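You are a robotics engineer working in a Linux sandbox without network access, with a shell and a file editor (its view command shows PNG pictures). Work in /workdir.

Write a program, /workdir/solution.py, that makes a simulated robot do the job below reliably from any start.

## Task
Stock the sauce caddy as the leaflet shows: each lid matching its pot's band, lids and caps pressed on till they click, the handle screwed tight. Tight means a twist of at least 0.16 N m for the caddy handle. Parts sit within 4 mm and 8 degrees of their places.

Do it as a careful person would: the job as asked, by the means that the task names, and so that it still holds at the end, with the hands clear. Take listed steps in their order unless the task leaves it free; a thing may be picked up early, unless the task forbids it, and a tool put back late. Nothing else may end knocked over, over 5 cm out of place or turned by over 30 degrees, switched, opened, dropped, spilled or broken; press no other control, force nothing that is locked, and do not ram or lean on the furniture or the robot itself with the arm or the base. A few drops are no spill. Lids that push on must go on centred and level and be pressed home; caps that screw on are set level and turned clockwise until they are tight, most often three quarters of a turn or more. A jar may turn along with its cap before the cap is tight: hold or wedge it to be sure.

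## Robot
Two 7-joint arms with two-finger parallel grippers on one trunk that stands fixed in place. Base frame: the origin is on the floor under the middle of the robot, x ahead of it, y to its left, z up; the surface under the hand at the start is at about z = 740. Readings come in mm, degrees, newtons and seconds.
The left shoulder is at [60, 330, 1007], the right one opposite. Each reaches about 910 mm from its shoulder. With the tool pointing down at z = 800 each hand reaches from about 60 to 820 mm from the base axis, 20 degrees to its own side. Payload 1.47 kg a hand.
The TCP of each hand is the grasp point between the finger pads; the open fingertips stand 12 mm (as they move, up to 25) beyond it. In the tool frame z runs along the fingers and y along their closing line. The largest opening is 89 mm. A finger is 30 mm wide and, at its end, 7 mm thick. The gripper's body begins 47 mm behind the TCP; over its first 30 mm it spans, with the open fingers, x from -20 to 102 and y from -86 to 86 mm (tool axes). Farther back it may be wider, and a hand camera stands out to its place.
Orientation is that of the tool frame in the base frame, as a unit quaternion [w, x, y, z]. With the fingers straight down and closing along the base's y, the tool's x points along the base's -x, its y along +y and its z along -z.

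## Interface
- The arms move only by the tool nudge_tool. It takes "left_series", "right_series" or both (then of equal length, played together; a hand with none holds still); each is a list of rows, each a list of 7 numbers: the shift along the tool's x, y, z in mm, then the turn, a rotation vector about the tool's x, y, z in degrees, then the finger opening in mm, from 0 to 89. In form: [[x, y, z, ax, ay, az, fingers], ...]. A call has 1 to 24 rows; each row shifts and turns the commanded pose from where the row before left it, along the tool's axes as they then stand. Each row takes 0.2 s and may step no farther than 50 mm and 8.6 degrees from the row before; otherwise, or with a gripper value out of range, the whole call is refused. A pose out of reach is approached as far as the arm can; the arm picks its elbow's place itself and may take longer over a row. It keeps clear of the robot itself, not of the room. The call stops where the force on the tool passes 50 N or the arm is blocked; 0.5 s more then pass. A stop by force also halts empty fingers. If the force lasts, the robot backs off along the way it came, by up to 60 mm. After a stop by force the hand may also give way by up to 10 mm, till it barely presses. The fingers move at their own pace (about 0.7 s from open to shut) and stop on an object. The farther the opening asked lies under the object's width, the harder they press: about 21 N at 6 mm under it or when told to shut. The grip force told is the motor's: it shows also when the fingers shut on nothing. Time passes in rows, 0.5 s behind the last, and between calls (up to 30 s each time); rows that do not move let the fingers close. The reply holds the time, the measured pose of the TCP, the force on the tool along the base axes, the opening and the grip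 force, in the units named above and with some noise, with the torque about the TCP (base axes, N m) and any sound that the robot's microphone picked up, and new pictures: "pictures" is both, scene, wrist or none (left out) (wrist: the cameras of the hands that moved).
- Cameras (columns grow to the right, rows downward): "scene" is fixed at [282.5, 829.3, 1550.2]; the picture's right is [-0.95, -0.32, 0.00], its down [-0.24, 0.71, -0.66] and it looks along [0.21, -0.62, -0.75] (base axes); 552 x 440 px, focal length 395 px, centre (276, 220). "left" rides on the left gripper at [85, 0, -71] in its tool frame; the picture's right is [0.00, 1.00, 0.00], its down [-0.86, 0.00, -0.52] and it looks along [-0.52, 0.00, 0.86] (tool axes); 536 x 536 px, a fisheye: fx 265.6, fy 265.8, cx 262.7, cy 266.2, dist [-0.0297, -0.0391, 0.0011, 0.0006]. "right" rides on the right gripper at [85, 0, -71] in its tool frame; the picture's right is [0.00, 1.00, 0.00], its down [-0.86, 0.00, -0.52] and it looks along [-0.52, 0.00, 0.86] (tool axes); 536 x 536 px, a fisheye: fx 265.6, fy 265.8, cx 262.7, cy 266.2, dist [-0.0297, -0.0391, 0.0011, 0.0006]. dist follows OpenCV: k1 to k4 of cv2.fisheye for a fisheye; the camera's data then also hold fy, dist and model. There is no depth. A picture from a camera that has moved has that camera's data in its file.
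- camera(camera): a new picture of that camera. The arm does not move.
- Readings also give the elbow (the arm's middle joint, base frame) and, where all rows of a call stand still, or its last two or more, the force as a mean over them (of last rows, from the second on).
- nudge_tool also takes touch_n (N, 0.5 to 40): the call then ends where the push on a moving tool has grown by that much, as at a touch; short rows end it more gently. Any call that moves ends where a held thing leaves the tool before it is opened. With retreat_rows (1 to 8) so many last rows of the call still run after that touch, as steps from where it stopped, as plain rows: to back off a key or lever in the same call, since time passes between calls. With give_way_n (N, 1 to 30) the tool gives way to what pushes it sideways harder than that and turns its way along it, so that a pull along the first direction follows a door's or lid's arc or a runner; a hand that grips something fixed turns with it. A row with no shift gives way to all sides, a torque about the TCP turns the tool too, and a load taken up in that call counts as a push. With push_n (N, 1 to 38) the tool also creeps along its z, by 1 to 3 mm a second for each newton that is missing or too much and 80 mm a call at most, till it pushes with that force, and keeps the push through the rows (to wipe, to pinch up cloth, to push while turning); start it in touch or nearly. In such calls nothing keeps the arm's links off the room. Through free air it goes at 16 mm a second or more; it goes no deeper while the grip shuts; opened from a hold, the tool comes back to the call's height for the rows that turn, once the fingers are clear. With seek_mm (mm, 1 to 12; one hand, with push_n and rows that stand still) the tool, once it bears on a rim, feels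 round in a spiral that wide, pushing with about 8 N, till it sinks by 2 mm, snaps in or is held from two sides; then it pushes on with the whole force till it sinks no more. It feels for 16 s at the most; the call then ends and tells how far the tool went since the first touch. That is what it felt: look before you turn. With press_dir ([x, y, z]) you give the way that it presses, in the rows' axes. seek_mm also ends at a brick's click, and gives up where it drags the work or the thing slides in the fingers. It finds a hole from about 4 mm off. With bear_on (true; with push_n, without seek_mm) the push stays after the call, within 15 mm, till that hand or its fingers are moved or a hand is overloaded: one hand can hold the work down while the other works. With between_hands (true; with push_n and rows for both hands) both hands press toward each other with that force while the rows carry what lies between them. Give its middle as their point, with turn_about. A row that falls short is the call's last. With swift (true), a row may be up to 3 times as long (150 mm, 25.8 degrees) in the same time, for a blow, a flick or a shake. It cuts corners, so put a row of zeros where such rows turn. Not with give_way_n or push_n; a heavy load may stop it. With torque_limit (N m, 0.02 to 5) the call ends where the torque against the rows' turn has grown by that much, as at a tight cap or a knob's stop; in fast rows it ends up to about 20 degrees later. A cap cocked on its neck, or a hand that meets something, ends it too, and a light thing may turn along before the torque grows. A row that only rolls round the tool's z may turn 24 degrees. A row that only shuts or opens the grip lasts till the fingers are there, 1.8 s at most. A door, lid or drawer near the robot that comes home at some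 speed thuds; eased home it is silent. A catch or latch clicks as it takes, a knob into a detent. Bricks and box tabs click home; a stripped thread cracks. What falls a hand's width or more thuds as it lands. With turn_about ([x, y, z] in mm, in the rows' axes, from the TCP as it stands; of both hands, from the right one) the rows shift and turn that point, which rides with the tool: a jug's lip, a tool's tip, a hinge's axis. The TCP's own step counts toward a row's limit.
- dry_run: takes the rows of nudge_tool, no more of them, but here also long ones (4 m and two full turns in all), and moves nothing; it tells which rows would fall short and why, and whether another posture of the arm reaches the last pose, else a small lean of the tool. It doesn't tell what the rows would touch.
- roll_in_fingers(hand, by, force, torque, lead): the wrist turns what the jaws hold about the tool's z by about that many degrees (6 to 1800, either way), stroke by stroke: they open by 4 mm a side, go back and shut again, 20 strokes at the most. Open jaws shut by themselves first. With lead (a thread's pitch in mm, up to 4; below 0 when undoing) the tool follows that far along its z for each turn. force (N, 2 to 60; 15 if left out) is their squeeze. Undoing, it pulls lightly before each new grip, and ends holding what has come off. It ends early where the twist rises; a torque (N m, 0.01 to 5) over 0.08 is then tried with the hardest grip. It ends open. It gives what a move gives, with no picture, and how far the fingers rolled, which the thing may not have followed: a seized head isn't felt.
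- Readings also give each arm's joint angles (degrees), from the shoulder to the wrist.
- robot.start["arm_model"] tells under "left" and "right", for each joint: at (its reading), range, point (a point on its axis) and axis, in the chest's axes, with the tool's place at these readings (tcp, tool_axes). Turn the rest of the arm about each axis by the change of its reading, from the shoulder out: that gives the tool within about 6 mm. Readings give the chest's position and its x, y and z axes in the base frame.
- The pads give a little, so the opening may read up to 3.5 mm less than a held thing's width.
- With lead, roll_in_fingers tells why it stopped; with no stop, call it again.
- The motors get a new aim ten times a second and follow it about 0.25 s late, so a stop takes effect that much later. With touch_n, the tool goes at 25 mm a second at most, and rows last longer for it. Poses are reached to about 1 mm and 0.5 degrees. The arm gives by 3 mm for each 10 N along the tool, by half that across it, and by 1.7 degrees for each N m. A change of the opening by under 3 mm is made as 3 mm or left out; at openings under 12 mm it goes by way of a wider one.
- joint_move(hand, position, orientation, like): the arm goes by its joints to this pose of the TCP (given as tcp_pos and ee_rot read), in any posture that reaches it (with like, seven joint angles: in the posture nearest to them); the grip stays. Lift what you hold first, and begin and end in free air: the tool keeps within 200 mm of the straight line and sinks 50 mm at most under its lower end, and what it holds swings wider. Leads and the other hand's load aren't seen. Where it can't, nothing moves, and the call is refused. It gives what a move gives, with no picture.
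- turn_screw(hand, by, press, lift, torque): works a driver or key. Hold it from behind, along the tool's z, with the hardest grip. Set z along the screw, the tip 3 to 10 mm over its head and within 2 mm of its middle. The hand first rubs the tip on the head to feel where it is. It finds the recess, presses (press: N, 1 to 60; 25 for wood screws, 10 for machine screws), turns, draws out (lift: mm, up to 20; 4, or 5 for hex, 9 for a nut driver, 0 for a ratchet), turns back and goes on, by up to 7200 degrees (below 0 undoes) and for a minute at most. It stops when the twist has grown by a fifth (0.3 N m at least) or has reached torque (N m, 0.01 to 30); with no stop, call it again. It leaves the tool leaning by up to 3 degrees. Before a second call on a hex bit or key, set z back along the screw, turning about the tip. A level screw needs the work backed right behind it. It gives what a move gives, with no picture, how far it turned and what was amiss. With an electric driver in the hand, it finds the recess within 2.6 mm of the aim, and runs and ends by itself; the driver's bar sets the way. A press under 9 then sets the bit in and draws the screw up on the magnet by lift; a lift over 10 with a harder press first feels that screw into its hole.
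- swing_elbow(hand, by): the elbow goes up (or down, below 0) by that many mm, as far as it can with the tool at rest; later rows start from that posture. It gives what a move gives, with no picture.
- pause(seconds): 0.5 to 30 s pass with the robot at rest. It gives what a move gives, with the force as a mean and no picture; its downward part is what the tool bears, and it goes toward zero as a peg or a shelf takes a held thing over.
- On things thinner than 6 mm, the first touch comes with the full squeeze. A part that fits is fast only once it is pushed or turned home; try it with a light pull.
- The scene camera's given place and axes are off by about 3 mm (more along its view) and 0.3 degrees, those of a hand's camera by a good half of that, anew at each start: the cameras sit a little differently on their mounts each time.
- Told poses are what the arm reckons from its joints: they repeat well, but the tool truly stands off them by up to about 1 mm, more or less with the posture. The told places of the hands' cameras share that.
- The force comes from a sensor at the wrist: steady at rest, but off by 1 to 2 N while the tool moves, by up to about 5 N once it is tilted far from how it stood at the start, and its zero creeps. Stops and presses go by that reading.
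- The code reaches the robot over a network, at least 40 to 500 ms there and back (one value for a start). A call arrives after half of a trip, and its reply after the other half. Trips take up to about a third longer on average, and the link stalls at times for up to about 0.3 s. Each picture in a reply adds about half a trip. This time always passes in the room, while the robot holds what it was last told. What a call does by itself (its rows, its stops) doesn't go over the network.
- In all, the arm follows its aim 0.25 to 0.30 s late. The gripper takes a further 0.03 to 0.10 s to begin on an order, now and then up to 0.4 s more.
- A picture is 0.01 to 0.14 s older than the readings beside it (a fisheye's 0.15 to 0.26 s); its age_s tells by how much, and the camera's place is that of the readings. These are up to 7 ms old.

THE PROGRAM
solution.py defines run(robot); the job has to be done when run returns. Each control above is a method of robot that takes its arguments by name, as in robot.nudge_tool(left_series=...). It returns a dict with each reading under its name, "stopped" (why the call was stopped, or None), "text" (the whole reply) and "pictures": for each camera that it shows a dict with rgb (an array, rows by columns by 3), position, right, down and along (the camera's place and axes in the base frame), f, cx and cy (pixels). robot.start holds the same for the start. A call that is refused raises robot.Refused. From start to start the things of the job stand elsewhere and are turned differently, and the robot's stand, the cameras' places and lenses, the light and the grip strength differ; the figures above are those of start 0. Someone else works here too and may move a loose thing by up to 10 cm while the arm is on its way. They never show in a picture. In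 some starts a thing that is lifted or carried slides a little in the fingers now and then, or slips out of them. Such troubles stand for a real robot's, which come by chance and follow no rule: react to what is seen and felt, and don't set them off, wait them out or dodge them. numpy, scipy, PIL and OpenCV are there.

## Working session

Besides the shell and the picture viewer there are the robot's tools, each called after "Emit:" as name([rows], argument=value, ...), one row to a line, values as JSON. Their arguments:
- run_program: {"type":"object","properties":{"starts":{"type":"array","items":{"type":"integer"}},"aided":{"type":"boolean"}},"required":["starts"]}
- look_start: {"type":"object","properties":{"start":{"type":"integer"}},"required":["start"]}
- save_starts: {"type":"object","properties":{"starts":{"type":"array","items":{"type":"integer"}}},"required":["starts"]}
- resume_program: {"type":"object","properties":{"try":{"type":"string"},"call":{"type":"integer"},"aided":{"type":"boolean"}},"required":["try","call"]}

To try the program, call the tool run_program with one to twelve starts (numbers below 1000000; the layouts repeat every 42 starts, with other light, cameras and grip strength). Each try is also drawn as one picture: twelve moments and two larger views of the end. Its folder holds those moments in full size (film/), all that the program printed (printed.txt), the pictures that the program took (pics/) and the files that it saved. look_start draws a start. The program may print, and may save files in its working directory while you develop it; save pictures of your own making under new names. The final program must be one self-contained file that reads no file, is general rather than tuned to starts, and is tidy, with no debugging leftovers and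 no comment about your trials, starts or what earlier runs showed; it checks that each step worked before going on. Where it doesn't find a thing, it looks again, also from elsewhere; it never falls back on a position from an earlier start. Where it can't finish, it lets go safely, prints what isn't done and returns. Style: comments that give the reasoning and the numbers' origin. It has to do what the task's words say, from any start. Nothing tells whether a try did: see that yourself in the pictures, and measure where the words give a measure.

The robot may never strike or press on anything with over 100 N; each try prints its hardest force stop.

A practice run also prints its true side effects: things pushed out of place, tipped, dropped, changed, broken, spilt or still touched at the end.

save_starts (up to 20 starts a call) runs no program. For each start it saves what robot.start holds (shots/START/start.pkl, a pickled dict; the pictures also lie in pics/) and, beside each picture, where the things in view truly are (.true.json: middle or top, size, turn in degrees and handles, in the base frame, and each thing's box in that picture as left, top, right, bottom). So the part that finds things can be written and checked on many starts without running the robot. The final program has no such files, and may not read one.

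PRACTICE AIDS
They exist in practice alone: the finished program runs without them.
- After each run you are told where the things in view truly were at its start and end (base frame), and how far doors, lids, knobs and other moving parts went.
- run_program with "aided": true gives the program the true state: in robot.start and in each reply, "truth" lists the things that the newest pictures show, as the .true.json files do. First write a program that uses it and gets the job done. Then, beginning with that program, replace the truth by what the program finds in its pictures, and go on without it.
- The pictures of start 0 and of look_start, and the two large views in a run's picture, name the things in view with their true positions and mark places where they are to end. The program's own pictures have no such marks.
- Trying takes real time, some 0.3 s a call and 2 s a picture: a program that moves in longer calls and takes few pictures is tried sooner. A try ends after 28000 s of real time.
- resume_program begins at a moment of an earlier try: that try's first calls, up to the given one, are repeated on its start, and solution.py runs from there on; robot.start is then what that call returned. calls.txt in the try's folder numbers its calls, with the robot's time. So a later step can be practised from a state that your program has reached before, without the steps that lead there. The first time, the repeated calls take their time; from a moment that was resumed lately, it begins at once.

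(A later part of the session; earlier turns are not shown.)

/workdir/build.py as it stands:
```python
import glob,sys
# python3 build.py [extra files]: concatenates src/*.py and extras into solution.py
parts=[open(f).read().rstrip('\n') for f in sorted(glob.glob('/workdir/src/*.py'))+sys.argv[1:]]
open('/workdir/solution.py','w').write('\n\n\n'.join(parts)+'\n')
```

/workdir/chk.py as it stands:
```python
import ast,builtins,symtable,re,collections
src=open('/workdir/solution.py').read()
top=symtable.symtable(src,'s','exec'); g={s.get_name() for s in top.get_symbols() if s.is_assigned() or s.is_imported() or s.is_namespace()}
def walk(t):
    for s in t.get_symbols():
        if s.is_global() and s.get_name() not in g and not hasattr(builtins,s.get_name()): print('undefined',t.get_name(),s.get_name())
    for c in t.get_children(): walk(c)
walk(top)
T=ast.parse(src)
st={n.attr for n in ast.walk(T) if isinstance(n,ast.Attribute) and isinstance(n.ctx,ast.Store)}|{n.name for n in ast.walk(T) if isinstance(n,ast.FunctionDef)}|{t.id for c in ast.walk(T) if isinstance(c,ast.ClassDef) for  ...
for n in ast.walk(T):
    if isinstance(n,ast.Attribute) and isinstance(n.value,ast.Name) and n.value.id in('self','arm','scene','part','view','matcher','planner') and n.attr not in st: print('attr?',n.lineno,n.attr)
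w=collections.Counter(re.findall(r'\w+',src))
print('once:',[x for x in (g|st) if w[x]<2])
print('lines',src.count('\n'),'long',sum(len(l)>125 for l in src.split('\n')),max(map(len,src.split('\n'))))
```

```bash
cd /workdir && python3 build.py && python3 chk.py && cat src/50_arm.py
```

```text
once: []
lines 1731 long 0 120
# ---------------------------------------------------------------- the arms


class Trouble(Exception):
    """A step did not work out; the part is looked at anew before it is tried again."""


class Chain:
    """Kinematics of one arm, for stacks of poses, from the model in robot.start."""

    EASY = np.array([0.0, 10, 0, 115, 0, 55, 0])  # elbow up, fingers down over the table
    SPARE = np.array([10, 6, 10, 3, 10, 6, 12])  # degrees kept from each joint's end

    def __init__(self, model, chest, chest_axes):
        self.at, self.range = np.array(model["at"]), np.array(model["range"])
        self.points = chest + np.array(model["point"]) @ chest_axes
        self.axes = unit(np.array(model["axis"]) @ chest_axes)
        self.tcp = chest + np.array(model["tcp"]) @ chest_axes
        self.tool = Rotation.from_matrix((np.array(model["tool_axes"]) @ chest_axes).T).as_matrix()
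        self.shoulder = self.points[0]

    def forward(self, joints):
        """TCP, tool axes, and each joint's point and axis."""
        rot, shift = np.tile(np.eye(3), (len(joints), 1, 1)), np.zeros((len(joints), 3))
        points, axes = [], []
        for point, axis, change in zip(self.points, self.axes, (joints - self.at).T):
            points.append(rot @ point + shift)
            axes.append(rot @ axis)
            rot = rot @ turn(axis, change)
            shift = points[-1] - rot @ point
        return rot @ self.tcp + shift, rot @ self.tool, np.stack(points, 1), np.stack(axes, 1)

    def solve(self, pos, rot):
        """Joint angles near the easy posture, and how awkward they are (inf: out of reach)."""
        pos, rot = np.reshape(pos, (-1, 3)), np.reshape(rot, (-1, 3, 3))
        easy = np.tile(self.EASY, (len(pos), 1))
        easy[:, 0] = heading(pos - 200 * rot[:, :, 2] - self.shoulder) * self.axes[0, 2]
        low, high = self.range[:, 0] + self.SPARE, self.range[:, 1] - self.SPARE
        joints = easy.copy()
        lever = 250.0  # mm that a radian of the tool's lean counts for: the length of wrist and hand
        for step in range(30):  # the last joint only rolls the tool, so it is set afterwards
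            tcp, tool, points, axes = self.forward(joints)
            miss = np.concatenate([pos - tcp, lever * (rot[:, :, 2] - tool[:, :, 2])], 1)
            jac = np.concatenate([np.cross(axes, tcp[:, None] - points),
                                  lever * np.cross(axes, tool[:, None, :, 2])], 2)[:, :6]
            pull = 3000 * 0.7 ** step * np.array([0.3, 0.1, 3, 0.1, 1, 0.1])
            want = (jac @ miss[..., None])[..., 0] + pull * np.radians(easy - joints)[:, :6]
            change = np.linalg.solve(jac @ jac.transpose(0, 2, 1) + np.diag(pull + 150), want[..., None])[..., 0]
            change *= np.minimum(1, 0.4 / (np.abs(change).max(1, keepdims=True) + 1e-9))
            joints[:, :6] = np.clip(joints[:, :6] + np.degrees(change), low[:6], high[:6])
        _, tool, points, axes = self.forward(joints)
        joints[:, 6] = np.degrees(np.arctan2(np.sum(np.cross(tool[:, :, 0], rot[:, :, 0]) * axes[:, 6], 1),
                                             np.sum(tool[:, :, 0] * rot[:, :, 0], 1)))
        wrist = points[:, 5] - self.shoulder
        stretch = norm(wrist)  # 649 with the elbow straight, 150 with it folded shut
        awkward = (joints[:, 2] / 60) ** 2 + (joints[:, 4] / 90) ** 2 + (joints[:, 6] / 170) ** 6
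        awkward += np.sum(np.maximum([(stretch - 615) / 15, (200 - stretch) / 45, (joints[:, 0] - 55) / 10], 0) ** 2, 0)
        # Swung more than 70 degrees inward, the forearm would come near the camera pole and the other arm.
        reached = (norm(miss) < 1) & (np.abs(joints[:, 6]) < high[6]) & (stretch < 644) & (joints[:, 0] < 70)
        # A low wrist has to pass the shoulder when it lifts; without room for that, the elbow swings out.
        reached &= (norm(wrist[:, :2]) > 195) | (wrist[:, 2] > 60)
        return joints, np.where(reached, awkward, np.inf)

    def under_wrist(self, joints):
        """Points on the underside of the sixth joint's housing, which hangs low when the hand leans outward."""
        points, axes = self.forward(joints)[2:]
        frame = np.stack([axes[:, 5], unit(np.cross(axes[:, 5], UP)), np.broadcast_to(UP, (len(joints), 3))], -1)
        return placed(box_points((-80, -35, -45), (80, 35, -25), 20), points[:, 5], frame)


CRUISE = 862.0  # hand and load travel above this: a cruet on a mat, the tallest loose thing, ends at 845
HIGH = 1060.0  # a hand at this height is clear of the leaflet's top, at 1010
OPEN = 89.0
# Behind the fingers, in the tool frame: the palm, the gripper's barrel, the camera on its bracket, the wrist.
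BODY = np.concatenate([box_points(*box) for box in (
    ((-21, -56, -80), (21, 56, -46), 15), ((-39, -54, -150), (39, 54, -72), 20),
    ((55, -28, -135), (104, 28, -55), 15), ((-45, -45, -300), (45, 45, -150), 45))])


def hand_points(*openings):
    """Points on the hand, in the tool frame, with the fingers at each of these openings."""
    return np.concatenate([BODY] + [box_points(*box, 8 if i < 2 else 14)
                                    for opening in openings for i, box in enumerate(finger_boxes(opening))])


def placed(points, pos, rot):
    """Points of the tool frame in the base frame, for one tool pose or a stack of them."""
    return pos[..., None, :] + points @ np.swapaxes(rot, -1, -2)


class Arm:
    """One arm: its moves, its readings and its camera."""

    def __init__(self, robot, name, scene):
        self.robot, self.name, self.scene = robot, name, scene
        start = robot.start
        self.chain = Chain(start["arm_model"][name], np.array(start["chest position"]), np.array(start["chest axes"]))
        self.side = np.sign(self.chain.shoulder[1])
        self.mount = np.zeros(6)
        self.opening = OPEN
        self.load = np.zeros((0, 3))  # points on what the hand holds, in the tool frame
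        self.heard = ""
        self.goals = []  # the last two poses that it travelled to
        self.shunned = []  # poses that have led to trouble with the present part
        self.note(start)

    def note(self, reply):
        """Takes this arm's readings from a reply, and returns why the call stopped, if it did."""
        self.reply = reply
        self.pos, quat, self.joints, self.force, self.torque, self.width = (
            np.array(reply[f"{self.name}_{key}"], float)
            for key in ("tcp_pos", "ee_rot", "joint angles", "contact_force", "ft_torque", "width"))
        self.rot = Rotation.from_quat(np.roll(quat, -1)).as_matrix()
        self.heard += str(reply.get("heard") or "")
        return reply["stopped"]

    def call(self, control, **arguments):
        """Runs one of the robot's controls. Returns why it stopped or was refused, if it did or was."""
        try:
            return self.note(control(**arguments))
        except self.robot.Refused as refusal:
            return f"refused: {refusal}"

    def play(self, rows, **options):
        series = [[*map(float, row), float(self.opening)] for row in rows]
        return self.call(self.robot.nudge_tool, **{self.name + "_series": series}, **options)

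    def rows(self, shift, twist=(0, 0, 0), step=30):
        """Equal rows for a straight shift (base axes) with a turn (rotation vector, tool axes)."""
        count = int(np.clip(np.ceil(max(norm(shift) / step, norm(twist) / 8)), 1, 24))
        turns = self.rot @ turn(unit(twist), norm(twist) * np.arange(count) / count)
        return [np.append(shift @ rot, twist) / count for rot in turns]

    def shift(self, shift, step=30, **options):
        return self.play(self.rows(shift, step=step), **options)

    def line(self, pos, rot, step=30, **options):
        """Goes straight to a pose through free air."""
        stopped = self.play(self.rows(pos - self.pos, turn_vector(self.rot.T @ rot), step), **options)
        if stopped or norm(self.pos - pos) > 5:
            raise Trouble(stopped or "the hand fell short of a pose")

    def set_fingers(self, opening):
        self.opening = opening
        self.play([np.zeros(6)] * 2)

    def view(self):
        return View(self.reply["pictures"][self.name], self.pos, self.width, self.mount)

    def look(self):
        """Two rows of rest first, since the picture is up to 0.26 s older than the pose."""
        if stopped := self.play([np.zeros(6)] * 2, pictures="wrist"):
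            raise Trouble(stopped)
        return self.view()

    def points(self):
        return np.concatenate([hand_points(self.opening), self.load])

    def above(self, pos, rot):
        """Where the hand joins the cruising height from a pose: straight above it, or drawn toward
        the shoulder where the reach ends or the leaflet is in the way."""
        points = self.points()
        top = pos + UP * max(0, CRUISE - placed(points, pos, rot)[:, 2].min())
        options = top + np.outer([0, 10, 20, 35, 60, 100], unit((self.chain.shoulder - pos) * [1, 1, 0]))
        good = np.isfinite(self.chain.solve(options, np.tile(rot, (len(options), 1, 1)))[1])
        return options[np.argmax(good)]

    def rise(self):
        top = self.above(self.pos, self.rot)
        if top[2] > self.pos[2] + 3:
            self.line(top, self.rot)
        if abs(self.joints[2]) > 60:  # rows have let the elbow sink sideways, from where joint moves swing wide
            self.line(np.append(self.pos[:2], max(self.pos[2], HIGH)), self.rot, touch_n=15)
            self.call(self.robot.swing_elbow, hand=self.name, by=400)

    def travel(self, pos, rot):
        """Up to the cruising height, across by the joints, and down to a pose."""
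        self.goals = self.goals[-1:] + [(pos, rot)]
        self.rise()
        top = self.above(pos, rot)
        self.cross(top, rot)
        if norm(top - pos) > 1:
            self.line(pos, rot)

    def cross(self, pos, rot, splits=3):
        """A joint move, which keeps the elbow up and the wrist off its stops. Its arc is checked
        first, and split at a higher or nearer point where it would come close to something."""
        joints = self.chain.solve(pos, rot)[0][0]
        path, turns = self.chain.forward(np.linspace(self.joints, joints, 21))[:2]
        points = placed(self.points(), path, turns)
        room = points[..., 2].min(1) - CRUISE + 20
        if self.scene.leaflet:
            room = np.minimum(room, self.scene.clearance(points)[1])
        if splits and room.min() < min(14, room[0] - 3, room[-1] - 3):
            worst = np.clip(room.argmin(), 5, 15)
            inward = (self.chain.shoulder - path[worst]) * [1, 1, 0]
            via = path[worst] + (UP + unit(inward) * (norm(inward) > 400)) * (25 - room[worst])
            self.cross(via, turns[worst], splits - 1)
            self.cross(pos, rot, splits - 1)
            return
        if self.scene.leaflet and np.min(self.scene.clearance(points[3:], *self.scene.loose())) < 0:
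            raise Trouble("there is no clear way")
        stopped = self.call(self.robot.joint_move, hand=self.name, position=pos.tolist(), like=joints.tolist(),
                            orientation=np.roll(Rotation.from_matrix(rot).as_quat(), 1).tolist())
        if stopped and stopped.startswith("refused"):  # plain rows can follow the same arc, feeling their way
            for pose in zip(path[4::4], turns[4::4]):
                self.line(*pose, touch_n=15)
        elif stopped:
            raise Trouble(stopped)

    def park(self):
        """Out to its own side, clear of the other arm."""
        pos = np.array([330, 520 * self.side, HIGH])
        if norm(self.pos - pos) > 20:
            self.travel(pos, turn(UP, 180) @ DOWN)

    def viewpoint(self, target, distance, side):
        """A tool pose that shows a point from about this distance and direction, if there is one."""
        yaw, lean, slant, extra = (a.ravel() for a in np.meshgrid(
            np.arange(-180, 180, 20), (0, 15, 30, -15), (36, 20, 5), (0, 40, 90)))
        outward = unit((target - self.chain.shoulder) * [1, 1, 0])
        rot = turn(np.cross(outward, UP), lean) @ turn(UP, heading(side) + yaw) @ DOWN
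        sight = (rot @ level(90 + slant)[:, [0, 2, 1], None])[..., 0]
        pos = target - sight * (distance + extra)[:, None] - rot @ View.PLACE
        points = placed(hand_points(OPEN)[::3], pos, rot)
        cost = angle(-sight, side) / 15 + np.abs(lean) / 25 + (36 - slant) / 60 + extra / 40
        cost += 0.3 * self.chain.solve(pos, rot)[1] + 100 * (points[..., 2].min(1) < CRUISE - 12)
        cost += 100 * (self.scene.clearance(points)[1] < 15) + 100 * self.crowded(points)
        return (pos[cost.argmin()], rot[cost.argmin()]) if cost.min() < 100 else None

    def crowded(self, points):
        """Whether a hand comes near the arms' bases, or the camera pole between them."""
        posts = self.chain.shoulder[:2] * np.array([[1, 1], [1, 0], [1, -1]])
        return np.any([norm(points[..., :2] - post).min(-1) < 85 for post in posts], 0)
```

```bash
cd /workdir && cat src/80_work.py
```

```text
# ---------------------------------------------------------------- doing the job

TIGHT = 0.24  # N m: half as much again as the task asks for


class Stocker(Lookout):
    """Takes the parts to their places."""

    def __init__(self, robot):
        super().__init__(robot)
        self.arm = self.arms[0]  # the arm that last worked on a part
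        self.part = None  # that part
        self.grip = None  # how it sits in the fingers, while it does
        self.source = None  # its pose before, and the tool axes that it was taken with

    def held(self):
        """The pose of the part in the fingers."""
        return Pose(self.arm.pos + self.arm.rot @ self.grip.foot, self.arm.rot @ self.grip.axis)

    def hold(self, part):
        """Notes how a part sits in the hand, and takes it off the table."""
        arm = self.arm
        self.grip = Grip((part.foot - arm.pos) @ arm.rot, part.axis @ arm.rot, arm.width, 0)
        arm.load, part.foot = part.shape.shell(*self.grip[:2]), None

    def glance(self, part):
        """One picture from where the hand is. Tells whether the part is where it is thought to be, and refines that."""
        matcher = Matcher(part, [self.arm.look()], self.scene.others(part))
        seen = matcher.polish(part.foot, part.axis, shift=(2, 2, 0.1), lean=0.1)
        if seen.score < max(0.6 * SEEN, 0.4 * part.score) or norm(seen.foot - part.foot) > 4:
            return False
        part.foot = seen.foot
        return True

    def pick(self, part, arm, grip, rot):
        """Closes the fingers on a part."""
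        pos, rot = tool_pose(grip, part, rot)
        self.arm, arm.opening = self.use(arm), opening_for(part)
        arm.travel(pos + way_in(part.shape, grip, rot), rot)
        if not self.glance(part):
            raise Trouble("it was moved")
        pos, rot = tool_pose(grip, part, rot)
        arm.shift(pos - arm.pos, step=5, touch_n=5)
        if norm(pos - arm.pos) > 4:
            raise Trouble("the fingers met something")
        arm.set_fingers(grip.width - 8)
        if abs(arm.width - grip.width) > 3.5:
            raise Trouble("the fingers did not close on it")
        self.source, closing = (Pose(part.foot, part.axis), rot), arm.rot[:, 1]
        # The pads have centred it between them.
        part.foot = part.foot - (part.foot - arm.pos) @ closing * closing
        part.axis = unit(part.axis - part.axis @ closing * closing)
        part.proven, part.doubted = part.score, []
        self.hold(part)

    def holding(self):
        """The fingers are told to shut 8 mm farther than the part lets them, so without it they do."""
        return self.grip is not None and self.arm.width > self.grip.width - 5

    def check_hold(self):
        if not self.holding():
            raise Trouble("it slipped out of the fingers")

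    def check_grip(self, part):
        """Measures where the part is in the fingers. Returns the view, with the part masked out."""
        view = self.arm.look()
        self.check_hold()
        part.foot, part.axis = self.held()
        matcher, fits = Matcher(part, [view]), []
        # It may have slid down or across the pads. One picture tells little of depth, so a change has to be clear.
        for way, doubt in ((0 * UP, 0), (UP, 0.04), (self.arm.rot[:, 0], 0.05)):
            feet = part.foot + np.outer(np.linspace(-9, 9, 37), way)
            foot = feet[matcher.score(feet, np.tile(part.axis, (len(feet), 1)), 0.3).argmax()]
            fit = matcher.polish(foot, part.axis, shift=(0.4, 0.4, 0.4), lean=0.4)
            fits.append(fit._replace(score=fit.score - doubt))
        _, part.foot, part.axis = max(fits, key=lambda fit: fit.score)
        view.free = view.free_of([part])
        self.hold(part)
        return view

    def release(self, part):
        """Lets go of the part, and backs off the way the fingers came."""
        arm, (part.foot, part.axis) = self.arm, self.held()
        part.laid = part.axis
        arm.set_fingers(opening_for(part))
        out, self.grip, arm.load = way_in(part.shape, self.grip, arm.rot), None, arm.load[:0]
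        arm.shift(out, step=15)

    def set_down(self, part, target, rot):
        """Leaves the part in a pose on a free surface."""
        self.arm.travel(*tool_pose(self.grip, Pose(target.foot + 35 * UP, target.axis), rot))
        self.check_grip(part)
        self.arm.line(*tool_pose(self.grip, Pose(target.foot + 14 * UP, target.axis), rot))
        self.arm.shift(-24 * UP, step=1.5, touch_n=3)
        self.release(part)

    def aim(self, part, views):
        """The place for a part's foot, measured by the camera that is about to put it there."""
        scene, base = self.scene, part.base
        agreement, caddy, _ = scene.fit_caddy(views, scene.caddy, focus=part)
        if agreement > 0.4:
            scene.move_caddy(caddy)
        score = 0
        if base:
            matcher = Matcher(base, views, scene.others(base))
            score, base.foot, _ = matcher.polish(base.foot, UP, shift=(1, 1, 0.01), lean=0.01)
        if agreement <= 0.4 and score < 0.7 * SEEN:
            raise Trouble("its seat is not where it was")
        return scene.seat(part)

    def put_in(self, part, rot):
        """Lowers the part onto its seat. Seats leave about 1 mm of play, so where it meets the rim, it feels around."""
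        arm, seat, place, taken = self.arm, SEATS[part.shape], self.scene.seat(part), self.grip

        def over(height):
            return tool_pose(self.grip, Pose(np.append(place[:2], height), UP), rot)

        # From higher up the part does not yet hide its seat; from lower down the picture is more exact.
        arm.travel(*over(max(CRUISE, seat.rim + 45)))
        views = [self.check_grip(part)]
        place, arm.heard = self.aim(part, views), ""
        for step, as_taken in ((1.3, False), (2.6, False), (1.8, True)):
            arm.line(*over(seat.rim + 16))
            place = self.aim(part, views + [self.check_grip(part)])
            if as_taken:  # the pictures may have shown a slide that never was
                self.grip = taken
            arm.line(*over(seat.rim + 8))
            if self.feel_for(seat, place, step):
                return
        if part.shape is LID:  # the right way up, a lid finds the pot's rim from farther off than that
            part.foot, part.axis = self.held()
            part.swap_ends()
            self.hold(part)
            (foot, axis), rot = self.source
            self.source = Pose(foot + axis * LID.height, -axis), rot
        raise Trouble("it did not go onto its seat")

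    def feel_for(self, seat, place, step):
        """Taps all round the spot where the held part has got deepest, since its rounded edge lets it
        sink the farther the nearer it is. Tells whether it went in."""
        deepest, bearing, misses = None, 0, 0
        while not self.lower(seat):
            foot = self.held().foot
            if deepest is None:  # the rim has turned it aside toward the middle
                deepest, bearing = foot, heading(foot - place)
            elif foot[2] < deepest[2] - 0.6:
                deepest, misses = foot, 0
            else:
                bearing, misses = bearing + 135, misses + 1
            self.arm.shift((max(seat.rim - foot[2], 0) + 4) * UP)
            if misses == 8:
                return False
            self.arm.shift((deepest + step * level(bearing) - foot) * [1, 1, 0])
        return True

    def lower(self, seat):
        """Lowers the held part until it touches. Tells whether it got at least half way down from the rim."""
        for force in (5, 9):  # the second push is for a part that is past the rim but rubs; more would drag the caddy
            self.arm.shift((seat.rest - 8 - self.held().foot[2]) * UP, step=1.5, touch_n=force)
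            self.check_hold()
            height = self.held().foot[2]
            if not seat.rest + 3 < height < seat.rim - 2:
                break
        return height < 0.55 * seat.rim + 0.45 * seat.rest

    def touch(self, part, spot):
        """Brings the shut fingertips down on a spot of the part. Returns the arm."""
        pose = Pose(spot - part.shape.height * UP, UP)
        arm, grip, rot = Planner(self.scene, self.arms, part).best(pose, presses_for(part.shape))
        pos, rot = tool_pose(grip, pose, rot)
        self.arm = self.use(arm)
        arm.set_fingers(0)
        arm.travel(pos + 8 * UP, rot)
        arm.shift(-20 * UP, step=1.5, touch_n=3)
        return arm

    def press(self, part):
        """Presses a lid or cap until it clicks: with the fingertips, since a grip would slide off its rim."""
        arm = self.touch(part, part.foot + part.shape.height * UP)
        start, rest, arm.heard = arm.pos, arm.force, ""
        for _ in range(16):
            force = arm.force - rest
            if "snap" in arm.heard or force[2] > 41:  # such fits take up to 35 N; a call stops at 50
                break
            # A pushing arm also yields sideways: steer against that drift, and with the side force (0.15 mm a newton).
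            arm.shift((start - arm.pos + 0.15 * force) * [1, 1, 0] - 3 * UP)
        arm.shift(35 * UP)
        if "snap" not in arm.heard:
            raise Trouble("it did not click")

    def screw(self, part):
        """Turns the handle down its stud, which takes about three turns of 1.25 mm."""
        if not self.grip:
            planner = Planner(self.scene, self.arms, part)
            self.pick(part, *planner.best(part, planner.grips[:1]))
        arm, stopped = self.arm, None
        for _ in range(4):
            stopped = stopped or arm.call(arm.robot.roll_in_fingers, hand=arm.name, by=1440, force=20,
                                          torque=TIGHT, lead=1.25)
        self.release(part)
        if "torque asked for" not in (stopped or "") or not self.glance(part) or not self.scene.in_place(part):
            raise Trouble("it did not get tight")

    def drag(self, part):
        """Bears on the part's highest spot and draws it into the open, or nearer to the arms. A lying part
        rolls under the fingertips, so they start behind its crest and sink as they pass it."""
        shell, radius = part.shape.shell(part.foot, part.axis), part.shape.radius
        ways = radius * level(np.arange(0, 360, 30))
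        room = np.minimum(self.scene.clearance(shell + ways[:, None], part)[1], 30)
        way = ways[np.argmax(room - 0.3 * norm(part.middle + ways - self.scene.table.world((-200, 0, 0))))]
        arm = self.touch(part, shell[shell[:, 2] > shell[:, 2].max() - 1.5].mean(0) - 0.4 * way)
        arm.shift(-UP)
        arm.shift(2 * way - 0.1 * radius * UP, step=5, touch_n=20)
        arm.shift(35 * UP)

    def plan(self, part):
        """The part to move next and its leg: this one if any grip fits, else a neighbour that may be in the way."""
        for cramped in (False, True):
            if hop := Planner(self.scene, self.arms, part, cramped).next_hop():
                return part, hop
        for other in sorted(self.scene.others(part), key=lambda other: norm(other.middle - part.middle)):
            if not other.done and norm(other.middle - part.middle) < 120 and self.locate(other):
                if hop := Planner(self.scene, self.arms, other).hop_away(part.middle):
                    return other, hop
        return part, None

    def bring(self, part):
        """Takes a part to its seat, leg by leg; each is planned from a new look."""
        for _ in range(8):
            if not self.locate(part):
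                raise Trouble("it was not found")
            if self.scene.in_place(part) and not part.base:
                return
            self.part, hop = self.plan(part)
            if not hop:
                self.drag(part)
                continue
            self.pick(self.part, hop.arm, hop.grip, hop.take)
            if hop.target:
                self.set_down(self.part, hop.target, hop.leave)
                continue
            self.put_in(part, hop.leave)
            if part.shape is HANDLE:
                return
            self.release(part)
            part.foot, part.axis = self.scene.seat(part), UP
            if self.glance(part):
                return
        raise Trouble("it would not stay where it was put")

    def stock(self, part, again):
        """One step of the leaflet. A lid that has clicked while it was set on needs no press."""
        self.part = part
        if again:
            self.find_caddy()
        self.bring(part)
        if part.shape is HANDLE:
            self.screw(part)
        elif part.base and "snap" not in self.arm.heard:
            self.press(part)
        part.done = True
        for arm in self.arms:
            arm.shunned = []

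    def recover(self):
        """Gets the hands empty and clear. A part still held goes back, one that fell is first sought
        below the hand, and a thing that looked little like it is taken for something else."""
        arm, part = self.arm, self.part
        arm.shunned += arm.goals
        try:
            if self.holding():
                self.set_down(part, *self.source)
        except Trouble as trouble:
            print(f"{part.name}: {trouble}")
            if self.holding():  # rather than dropped, it is lowered right here until it rests on something
                arm.shift((TABLE - placed(arm.points(), arm.pos, arm.rot)[:, 2].min()) * UP, step=3, touch_n=3)
                self.release(part)
        if self.grip:
            below = self.held().foot
            part.foot, part.axis = np.append(below[:2], self.scene.ground(below[None])), UP
            self.grip, arm.load = None, arm.load[:0]
        elif part.foot is not None and part.score < min(SURE, 0.7 * part.proven):
            part.forget(part.middle)
        arm.set_fingers(max(arm.opening, opening_for(part)))
        for arm in self.arms:
            arm.shift(arm.above(arm.pos, arm.rot) - arm.pos)


def run(robot):
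    """Goes through the leaflet. A step that goes wrong is begun again from a new look."""
    stocker = Stocker(robot)
    try:
        stocker.survey()
        for part in stocker.scene.parts:
            for attempt in range(6):
                try:
                    if not part.done and (not part.base or part.base.done):
                        stocker.stock(part, attempt > 0)
                except Trouble as trouble:
                    print(f"{part.name}: {trouble}")
                    stocker.recover()
    except Trouble as trouble:
        print(trouble)
    for arm in stocker.arms:
        arm.shift(max(HIGH - arm.pos[2], 0) * UP)
    left = [part.name for part in stocker.scene.loose()]
    print("Not done: " + ", ".join(left) if left else "The caddy is stocked.")
```

```bash
cd /workdir && cat t31.py && timeout 570 python3 t31.py /tmp/new.pkl 032 033 034 2>&1 | tail -20
```

```text
from dv import *
from multiprocessing import Pool
f,arms=fake(35,Scene(),False); c=arms[1].chain
J=np.tile(c.EASY,(8,1)); J[:,3]=[140,150,155,160,165,170,175,178]; print(J[:,3],norm(c.forward(J)[2][:,5]-c.shoulder))
def fold(arm,pos,rot):
    j=arm.chain.solve(pos,rot)[0]; d=arm.chain.forward(j)[2][0,5]-arm.chain.shoulder; d[2]=max(d[2],0); return round(norm(d))
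def job(run):
    R,P=rec(run); out=[]
    for k,r in enumerate(R[:-2]):
        if r[0]=='refit' and R[k+2][0]=='glance' and (angle(r[4][1],UP)>10 or r[4][0][0]<260):
            sc=scene_of(R[k+2][3]); p=sc.by[r[1]]; f,arms=fake(int(run.split('start')[1]),sc,False)
            h=Planner(sc,arms,p).next_hop() or Planner(sc,arms,p,True).next_hop()
            out.append((run,k,p.name,h and (h.arm.name,fold(h.arm,*tool_pose(h.grip,p,h.take)),fold(h.arm,*tool_pose(h.grip,h.target or Pose(sc.seat(p),UP),h.leave)),h.target is not None)))
    return out
runs=[os.path.basename(os.path.dirname(f)) for a in sys.argv[2:] for f in sorted(glob.glob(f'/workdir/runs/{a}*/rec.pkl'))]
with Pool(2) as pool: A=sum(pool.map(job,runs,1),[])
pickle.dump(A,open(sys.argv[1],'wb')); print(len(A),[a[:3] for a in A if not a[3]])
print(sorted((min(a[3][1:3]),a[2]) for a in A if a[3])[:30])
[140. 150. 155. 160. 165. 170. 175. 178.] [341.65 293.   267.95 242.5  216.76 190.83 164.88 149.38]
133 []
[(197, 'walnut pot'), (198, 'garlic lid'), (199, 'celery lid'), (199, 'onion pot'), (201, 'celery lid'), (201, 'garlic lid'), (202, 'celery lid'), (203, 'tomato lid'), (206, 'celery lid'), (208, 'tomato lid'), (211, 'tomato pot'), (212, 'walnut pot'), (217, 'celery lid'), (217, 'onion pot'), (218, 'oil cap'), (219, 'tomato lid'), (220, 'tomato lid'), (221, 'onion pot'), (222, 'handle'), (235, 'handle'), (239, 'celery lid'), (239, 'garlic lid'), (240, 'oil cruet'), (243, 'celery lid'), (245, 'onion pot'), (250, 'carrot pot'), (250, 'celery lid'), (255, 'celery lid'), (255, 'handle'), (268, 'celery lid')]
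```

```bash
cd /workdir && python3 build.py dev/log.py
```

```text
(no output)
```

Emit:
run_program(starts=[504035,504038,504039,504040,504003,504028,504037])

```text
start 504035: the program ran to its end; ended at 1530 s after 747 calls; force stops 0; side effects: none; picture: runs/038_start504035/film.png
truly, at the start (base frame, mm): sauce caddy middle [441.0, 28.0, 760.0], turned -93.0 degrees; carrot pot middle [285.0, 340.0, 773.0], turned -90.0 degrees; celery pot middle [363.0, 420.0, 773.0], turned -90.0 degrees; onion pot middle [250.0, -451.0, 765.0], turned -172.0 degrees; garlic pot middle [363.0, -200.0, 773.0], turned -90.0 degrees; tomato pot middle [252.0, 431.0, 773.0], turned 114.0 degrees; walnut pot middle [275.0, -248.0, 773.0], turned -152.0 degrees; oil cruet middle [600.0, 252.0, 787.0], turned 57.0 degrees; vinegar cruet middle [509.0, -213.0, 797.0], turned 57.0 degrees; small salt shaker middle [442.0, 293.0, 783.0], turned 178.0 degrees; small pepper shaker middle [438.0, -280.0, 783.0], turned 164.0 degrees; orange pot lid middle [363.0, 340.0, 756.0], turned -90.0 degrees; green pot lid middle [294.0, 267.0, 756.0], turned -84.0 degrees; white pot lid middle [363.0, -280.0, 756.0], turned -90.0 degrees; yellow pot lid middle [244.0, -154.0, 752.0], turned -34.0 degrees; red pot lid middle [441.0, 367.0, 756.0], turned 163.0 degrees
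truly, at the end (base frame, mm): sauce caddy middle [441.0, 28.0, 760.0], turned -93.0 degrees; carrot pot middle [377.0, 142.0, 771.0], turned -120.0 degrees; celery pot middle [373.0, 69.0, 771.0], turned -135.0 degrees; onion pot middle [369.0, -4.0, 771.0], turned 24.0 degrees; garlic pot middle [365.0, -78.0, 771.0], turned -75.0 degrees; tomato pot middle [451.0, 138.0, 771.0], turned 53.0 degrees; walnut pot middle [438.0, -83.0, 771.0], turned -137.0 degrees; oil cruet middle [523.0, 135.0, 795.0], turned 71.0 degrees; vinegar cruet middle [510.0, -86.0, 795.0], turned 71.0 degrees; small salt shaker middle [519.0, 69.0, 781.0], turned 178.0 degrees; small pepper shaker middle [513.0, -21.0, 781.0], turned 164.0 degrees; orange pot lid middle [377.0, 142.0, 792.0], turned -105.0 degrees; green pot lid middle [373.0, 69.0, 792.0], turned -99.0 degrees; white pot lid middle [369.0, -4.0, 792.0], turned -75.0 degrees; yellow pot lid middle [365.0, -78.0, 792.0], turned 40.0 degrees; red pot lid middle [451.0, 138.0, 792.0], turned 88.0 degrees
The caddy is stocked.
END 747 1781.2321772575378 128.284095687

start 504038: the program ran to its end; ended at 1634 s after 766 calls; force stops 0; side effects: none; picture: runs/038_start504038/film.png
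truly, at the start (base frame, mm): sauce caddy middle [413.0, 80.0, 760.0], turned 6.0 degrees; carrot pot middle [285.0, 390.0, 773.0], turned -90.0 degrees; celery pot middle [363.0, 470.0, 773.0], turned -90.0 degrees; onion pot middle [272.0, -311.0, 773.0], turned -160.0 degrees; garlic pot middle [363.0, -150.0, 773.0], turned -90.0 degrees; tomato pot middle [363.0, 310.0, 773.0], turned -90.0 degrees; walnut pot middle [269.0, -222.0, 773.0], turned -170.0 degrees; oil cruet middle [449.0, 596.0, 760.0], turned 2.0 degrees; vinegar cruet middle [532.0, -54.0, 767.0], turned 3.0 degrees; small salt shaker middle [443.0, 430.0, 783.0], turned -90.0 degrees; small pepper shaker middle [441.0, -348.0, 783.0], turned 27.0 degrees; orange pot lid middle [363.0, 390.0, 756.0], turned -90.0 degrees; green pot lid middle [285.0, 310.0, 756.0], turned -90.0 degrees; white pot lid middle [363.0, -230.0, 756.0], turned -90.0 degrees; yellow pot lid middle [266.0, -124.0, 756.0], turned -66.0 degrees; red pot lid middle [251.0, 461.0, 756.0], turned -169.0 degrees
truly, at the end (base frame, mm): sauce caddy middle [414.0, 80.0, 760.0], turned 6.0 degrees; carrot pot middle [311.0, -2.0, 771.0], turned -164.0 degrees; celery pot middle [384.0, 7.0, 771.0], turned -149.0 degrees; onion pot middle [458.0, 13.0, 771.0], turned -55.0 degrees; garlic pot middle [532.0, 20.0, 771.0], turned 14.0 degrees; tomato pot middle [304.0, 72.0, 771.0], turned -104.0 degrees; walnut pot middle [525.0, 94.0, 771.0], turned -140.0 degrees; oil cruet middle [297.0, 144.0, 795.0], turned 2.0 degrees; vinegar cruet middle [517.0, 166.0, 795.0], turned 110.0 degrees; small salt shaker middle [362.0, 151.0, 781.0], turned -135.0 degrees; small pepper shaker middle [452.0, 159.0, 781.0], turned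 87.0 degrees; orange pot lid middle [311.0, -2.0, 792.0], turned -150.0 degrees; green pot lid middle [384.0, 7.0, 792.0], turned -120.0 degrees; white pot lid middle [458.0, 13.0, 792.0], turned -76.0 degrees; yellow pot lid middle [532.0, 20.0, 792.0], turned -52.0 degrees; red pot lid middle [304.0, 72.0, 792.0], turned 116.0 degrees
vinegar cruet: stopped (left hand): the held thing left the tool; the commanded pose is now the measured one
The caddy is stocked.
END 765 1849.07634806633 154.495397503

start 504039: the program ran to its end; ended at 1944 s after 823 calls; force stops 0; side effects: none; picture: runs/038_start504039/film.png
truly, at the start (base frame, mm): sauce caddy middle [646.0, 42.0, 760.0], turned -92.0 degrees; carrot pot middle [495.0, 357.0, 773.0], turned -94.0 degrees; celery pot middle [588.0, 454.0, 773.0], turned -45.0 degrees; onion pot middle [448.0, -392.0, 773.0], turned 70.0 degrees; garlic pot middle [542.0, -207.0, 773.0], turned -178.0 degrees; tomato pot middle [567.0, 272.0, 773.0], turned -94.0 degrees; walnut pot middle [560.0, -364.0, 773.0], turned 68.0 degrees; oil cruet middle [680.0, 455.0, 797.0], turned 125.0 degrees; vinegar cruet middle [701.0, -195.0, 797.0], turned 130.0 degrees; small salt shaker middle [628.0, 274.0, 783.0], turned -3.0 degrees; small pepper shaker middle [624.0, -128.0, 770.0], turned 179.0 degrees; orange pot lid middle [573.0, 351.0, 756.0], turned -94.0 degrees; green pot lid middle [489.0, 277.0, 756.0], turned -94.0 degrees; white pot lid middle [563.0, -280.0, 756.0], turned -90.0 degrees; yellow pot lid middle [459.0, -184.0, 756.0], turned 158.0 degrees; red pot lid middle [500.0, 437.0, 756.0], turned -94.0 degrees
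truly, at the end (base frame, mm): sauce caddy middle [647.0, 42.0, 760.0], turned -92.0 degrees; carrot pot middle [580.0, 155.0, 771.0], turned -109.0 degrees; celery pot middle [578.0, 82.0, 771.0], turned -120.0 degrees; onion pot middle [574.0, 8.0, 771.0], turned -53.0 degrees; garlic pot middle [572.0, -66.0, 771.0], turned -118.0 degrees; tomato pot middle [654.0, 152.0, 771.0], turned -79.0 degrees; walnut pot middle [647.0, -68.0, 771.0], turned 99.0 degrees; oil cruet middle [726.0, 150.0, 795.0], turned 125.0 degrees; vinegar cruet middle [718.0, -71.0, 795.0], turned 130.0 degrees; small salt shaker middle [724.0, 85.0, 781.0], turned -3.0 degrees; small pepper shaker middle [720.0, -5.0, 781.0], turned 62.0 degrees; orange pot lid middle [580.0, 155.0, 792.0], turned -94.0 degrees; green pot lid middle [578.0, 82.0, 792.0], turned -109.0 degrees; white pot lid middle [574.0, 8.0, 792.0], turned -75.0 degrees; yellow pot lid middle [572.0, -66.0, 792.0], turned 173.0 degrees; red pot lid middle [654.0, 152.0, 792.0], turned -109.0 degrees
onion pot: stopped in row 4 (right hand): the held thing left the tool; the commanded pose is now the measured
pepper shaker: stopped in row 5 (right hand): the held thing left the tool; the commanded pose is now the meas
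handle: stopped in row 5 (right hand): the held thing left the tool; the commanded pose is now the measured on
The caddy is stocked.
END 823 2118.655754327774 200.410532222

start 504040: the program ran to its end; ended at 2163 s after 1052 calls; force stops 0; side effects: none; picture: runs/038_start504040/film.png
truly, at the start (base frame, mm): sauce caddy middle [552.0, 186.0, 760.0], turned -90.0 degrees; carrot pot middle [385.0, 490.0, 773.0], turned -90.0 degrees; celery pot middle [483.0, 602.0, 773.0], turned -174.0 degrees; onion pot middle [391.0, -221.0, 773.0], turned -105.0 degrees; garlic pot middle [463.0, -50.0, 773.0], turned -90.0 degrees; tomato pot middle [494.0, 408.0, 773.0], turned -162.0 degrees; walnut pot middle [385.0, -130.0, 773.0], turned -90.0 degrees; oil cruet middle [719.0, 521.0, 787.0], turned -134.0 degrees; vinegar cruet middle [643.0, -331.0, 760.0], turned 2.0 degrees; small salt shaker middle [538.0, 479.0, 783.0], turned 53.0 degrees; small pepper shaker middle [461.0, -215.0, 783.0], turned 44.0 degrees; orange pot lid middle [463.0, 490.0, 756.0], turned -90.0 degrees; green pot lid middle [362.0, 362.0, 753.0], turned 78.0 degrees; white pot lid middle [521.0, -133.0, 756.0], turned 163.0 degrees; yellow pot lid middle [385.0, -50.0, 756.0], turned -90.0 degrees; red pot lid middle [385.0, 570.0, 756.0], turned -90.0 degrees
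truly, at the end (base frame, mm): sauce caddy middle [552.0, 186.0, 760.0], turned -90.0 degrees; carrot pot middle [483.0, 297.0, 771.0], turned -134.0 degrees; celery pot middle [482.0, 224.0, 771.0], turned 124.0 degrees; onion pot middle [482.0, 150.0, 771.0], turned -90.0 degrees; garlic pot middle [481.0, 76.0, 771.0], turned -87.0 degrees; tomato pot middle [557.0, 297.0, 771.0], turned -162.0 degrees; walnut pot middle [555.0, 76.0, 771.0], turned -60.0 degrees; oil cruet middle [629.0, 297.0, 795.0], turned -134.0 degrees; vinegar cruet middle [627.0, 75.0, 795.0], turned 69.0 degrees; small salt shaker middle [627.0, 231.0, 781.0], turned 75.0 degrees; small pepper shaker middle [627.0, 141.0, 781.0], turned 90.0 degrees; orange pot lid middle [483.0, 297.0, 792.0], turned -90.0 degrees; green pot lid middle [482.0, 224.0, 792.0], turned -177.0 degrees; white pot lid middle [482.0, 150.0, 792.0], turned -168.0 degrees; yellow pot lid middle [481.0, 76.0, 792.0], turned -89.0 degrees; red pot lid middle [557.0, 297.0, 792.0], turned -105.0 degrees
carrot pot: stopped in row 4 (left hand): the held thing left the tool; the commanded pose is now the measured
garlic pot: stopped in row 4 (left hand): the held thing left the tool; the commanded pose is now the measured
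salt shaker: the hand fell short of a pose
salt shaker: the hand fell short of a pose
vinegar cruet: stopped in row 4 (right hand): the held thing left the tool; the commanded pose is now the meas
The caddy is stocked.
END 1052 2374.58146071434 261.701945499

start 504003: the program ran to its end; ended at 1452 s after 732 calls; force stops 0; side effects: none; picture: runs/038_start504003/film.png
truly, at the start (base frame, mm): sauce caddy middle [428.0, 130.0, 760.0], turned -90.0 degrees; carrot pot middle [270.0, 430.0, 773.0], turned -89.0 degrees; celery pot middle [426.0, 537.0, 773.0], turned -136.0 degrees; onion pot middle [285.0, -260.0, 773.0], turned -90.0 degrees; garlic pot middle [357.0, -60.0, 773.0], turned 82.0 degrees; tomato pot middle [371.0, 330.0, 773.0], turned 26.0 degrees; walnut pot middle [248.0, -183.0, 773.0], turned -54.0 degrees; oil cruet middle [576.0, 627.0, 760.0], turned 157.0 degrees; vinegar cruet middle [553.0, -144.0, 797.0], turned -94.0 degrees; small salt shaker middle [430.0, 450.0, 783.0], turned -33.0 degrees; small pepper shaker middle [443.0, -220.0, 783.0], turned -90.0 degrees; orange pot lid middle [348.0, 431.0, 756.0], turned -89.0 degrees; green pot lid middle [272.0, 350.0, 756.0], turned -89.0 degrees; white pot lid middle [363.0, -180.0, 756.0], turned -90.0 degrees; yellow pot lid middle [241.0, -56.0, 752.0], turned 173.0 degrees; red pot lid middle [328.0, 558.0, 755.0], turned 56.0 degrees
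truly, at the end (base frame, mm): sauce caddy middle [428.0, 130.0, 760.0], turned -90.0 degrees; carrot pot middle [358.0, 241.0, 771.0], turned -134.0 degrees; celery pot middle [358.0, 167.0, 771.0], turned 164.0 degrees; onion pot middle [358.0, 94.0, 771.0], turned -60.0 degrees; garlic pot middle [358.0, 20.0, 771.0], turned 67.0 degrees; tomato pot middle [432.0, 241.0, 771.0], turned 26.0 degrees; walnut pot middle [432.0, 20.0, 771.0], turned -25.0 degrees; oil cruet middle [504.0, 241.0, 795.0], turned 14.0 degrees; vinegar cruet middle [504.0, 20.0, 795.0], turned -49.0 degrees; small salt shaker middle [504.0, 175.0, 781.0], turned -48.0 degrees; small pepper shaker middle [504.0, 86.0, 781.0], turned -75.0 degrees; orange pot lid middle [358.0, 241.0, 792.0], turned -104.0 degrees; green pot lid middle [358.0, 167.0, 792.0], turned -134.0 degrees; white pot lid middle [358.0, 94.0, 792.0], turned -60.0 degrees; yellow pot lid middle [358.0, 20.0, 792.0], turned -98.0 degrees; red pot lid middle [432.0, 241.0, 792.0], turned -48.0 degrees
tomato pot: stopped in row 4 (left hand): the held thing left the tool; the commanded pose is now the measured
The caddy is stocked.
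END 732 1708.5094666481018 137.992575943

start 504028: the program ran to its end; ended at 1885 s after 816 calls; force stops 0; side effects: none; picture: runs/038_start504028/film.png
truly, at the start (base frame, mm): sauce caddy middle [388.0, -16.0, 760.0], turned -4.0 degrees; carrot pot middle [280.0, 293.0, 773.0], turned -92.0 degrees; celery pot middle [379.0, 387.0, 773.0], turned -108.0 degrees; onion pot middle [268.0, -444.0, 773.0], turned -14.0 degrees; garlic pot middle [474.0, -187.0, 768.0], turned -128.0 degrees; tomato pot middle [351.0, 153.0, 770.0], turned 105.0 degrees; walnut pot middle [271.0, -361.0, 773.0], turned -45.0 degrees; oil cruet middle [550.0, 320.0, 797.0], turned -88.0 degrees; vinegar cruet middle [489.0, -533.0, 760.0], turned 178.0 degrees; small salt shaker middle [447.0, 406.0, 783.0], turned -44.0 degrees; small pepper shaker middle [396.0, -247.0, 783.0], turned 166.0 degrees; orange pot lid middle [437.0, 270.0, 756.0], turned 160.0 degrees; green pot lid middle [252.0, 181.0, 755.0], turned -159.0 degrees; white pot lid middle [363.0, -330.0, 756.0], turned -90.0 degrees; yellow pot lid middle [285.0, -224.0, 756.0], turned -156.0 degrees; red pot lid middle [275.0, 422.0, 755.0], turned -126.0 degrees
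truly, at the end (base frame, mm): sauce caddy middle [389.0, -16.0, 760.0], turned -4.0 degrees; carrot pot middle [274.0, -79.0, 771.0], turned -63.0 degrees; celery pot middle [347.0, -83.0, 771.0], turned -168.0 degrees; onion pot middle [421.0, -89.0, 771.0], turned 119.0 degrees; garlic pot middle [495.0, -94.0, 771.0], turned -79.0 degrees; tomato pot middle [279.0, -4.0, 771.0], turned 133.0 degrees; walnut pot middle [500.0, -20.0, 771.0], turned 30.0 degrees; oil cruet middle [284.0, 66.0, 795.0], turned -119.0 degrees; vinegar cruet middle [505.0, 52.0, 795.0], turned 71.0 degrees; small salt shaker middle [350.0, 62.0, 781.0], turned -89.0 degrees; small pepper shaker middle [439.0, 57.0, 781.0], turned -149.0 degrees; orange pot lid middle [274.0, -79.0, 792.0], turned 130.0 degrees; green pot lid middle [347.0, -83.0, 792.0], turned -70.0 degrees; white pot lid middle [421.0, -89.0, 792.0], turned -76.0 degrees; yellow pot lid middle [495.0, -94.0, 792.0], turned -142.0 degrees; red pot lid middle [279.0, -4.0, 792.0], turned 86.0 degrees
onion pot: stopped in row 4 (right hand): the held thing left the tool; the commanded pose is now the measured
The caddy is stocked.
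END 816 2036.7820041179657 170.675348972

start 504037: the program ran to its end; ended at 1411 s after 754 calls; force stops 0; side effects: none; picture: runs/038_start504037/film.png
truly, at the start (base frame, mm): sauce caddy middle [344.0, 135.0, 760.0], turned -89.0 degrees; carrot pot middle [285.0, 440.0, 773.0], turned -90.0 degrees; celery pot middle [333.0, 582.0, 769.0], turned 6.0 degrees; onion pot middle [248.0, -292.0, 773.0], turned 11.0 degrees; garlic pot middle [265.0, -74.0, 773.0], turned 3.0 degrees; tomato pot middle [341.0, 364.0, 773.0], turned -61.0 degrees; walnut pot middle [272.0, -146.0, 773.0], turned -64.0 degrees; oil cruet middle [610.0, 388.0, 787.0], turned 130.0 degrees; vinegar cruet middle [592.0, -380.0, 760.0], turned -159.0 degrees; small salt shaker middle [418.0, 561.0, 783.0], turned 148.0 degrees; small pepper shaker middle [384.0, -105.0, 783.0], turned 180.0 degrees; orange pot lid middle [363.0, 440.0, 756.0], turned -90.0 degrees; green pot lid middle [436.0, 491.0, 756.0], turned 91.0 degrees; white pot lid middle [363.0, -180.0, 756.0], turned -90.0 degrees; yellow pot lid middle [439.0, -280.0, 756.0], turned 95.0 degrees; red pot lid middle [244.0, 538.0, 756.0], turned 152.0 degrees
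truly, at the end (base frame, mm): sauce caddy middle [344.0, 135.0, 760.0], turned -89.0 degrees; carrot pot middle [271.0, 244.0, 771.0], turned -136.0 degrees; celery pot middle [273.0, 171.0, 771.0], turned -23.0 degrees; onion pot middle [274.0, 97.0, 771.0], turned -49.0 degrees; garlic pot middle [275.0, 23.0, 771.0], turned 3.0 degrees; tomato pot middle [346.0, 246.0, 771.0], turned -105.0 degrees; walnut pot middle [349.0, 25.0, 771.0], turned -50.0 degrees; oil cruet middle [417.0, 247.0, 795.0], turned 115.0 degrees; vinegar cruet middle [422.0, 26.0, 795.0], turned 144.0 degrees; small salt shaker middle [418.0, 181.0, 781.0], turned 88.0 degrees; small pepper shaker middle [421.0, 91.0, 781.0], turned -150.0 degrees; orange pot lid middle [271.0, 244.0, 792.0], turned -120.0 degrees; green pot lid middle [273.0, 171.0, 792.0], turned 76.0 degrees; white pot lid middle [274.0, 97.0, 792.0], turned -75.0 degrees; yellow pot lid middle [275.0, 23.0, 792.0], turned 155.0 degrees; red pot lid middle [346.0, 246.0, 792.0], turned 77.0 degrees
The caddy is stocked.
END 754 1638.369965314865 146.554072484
```

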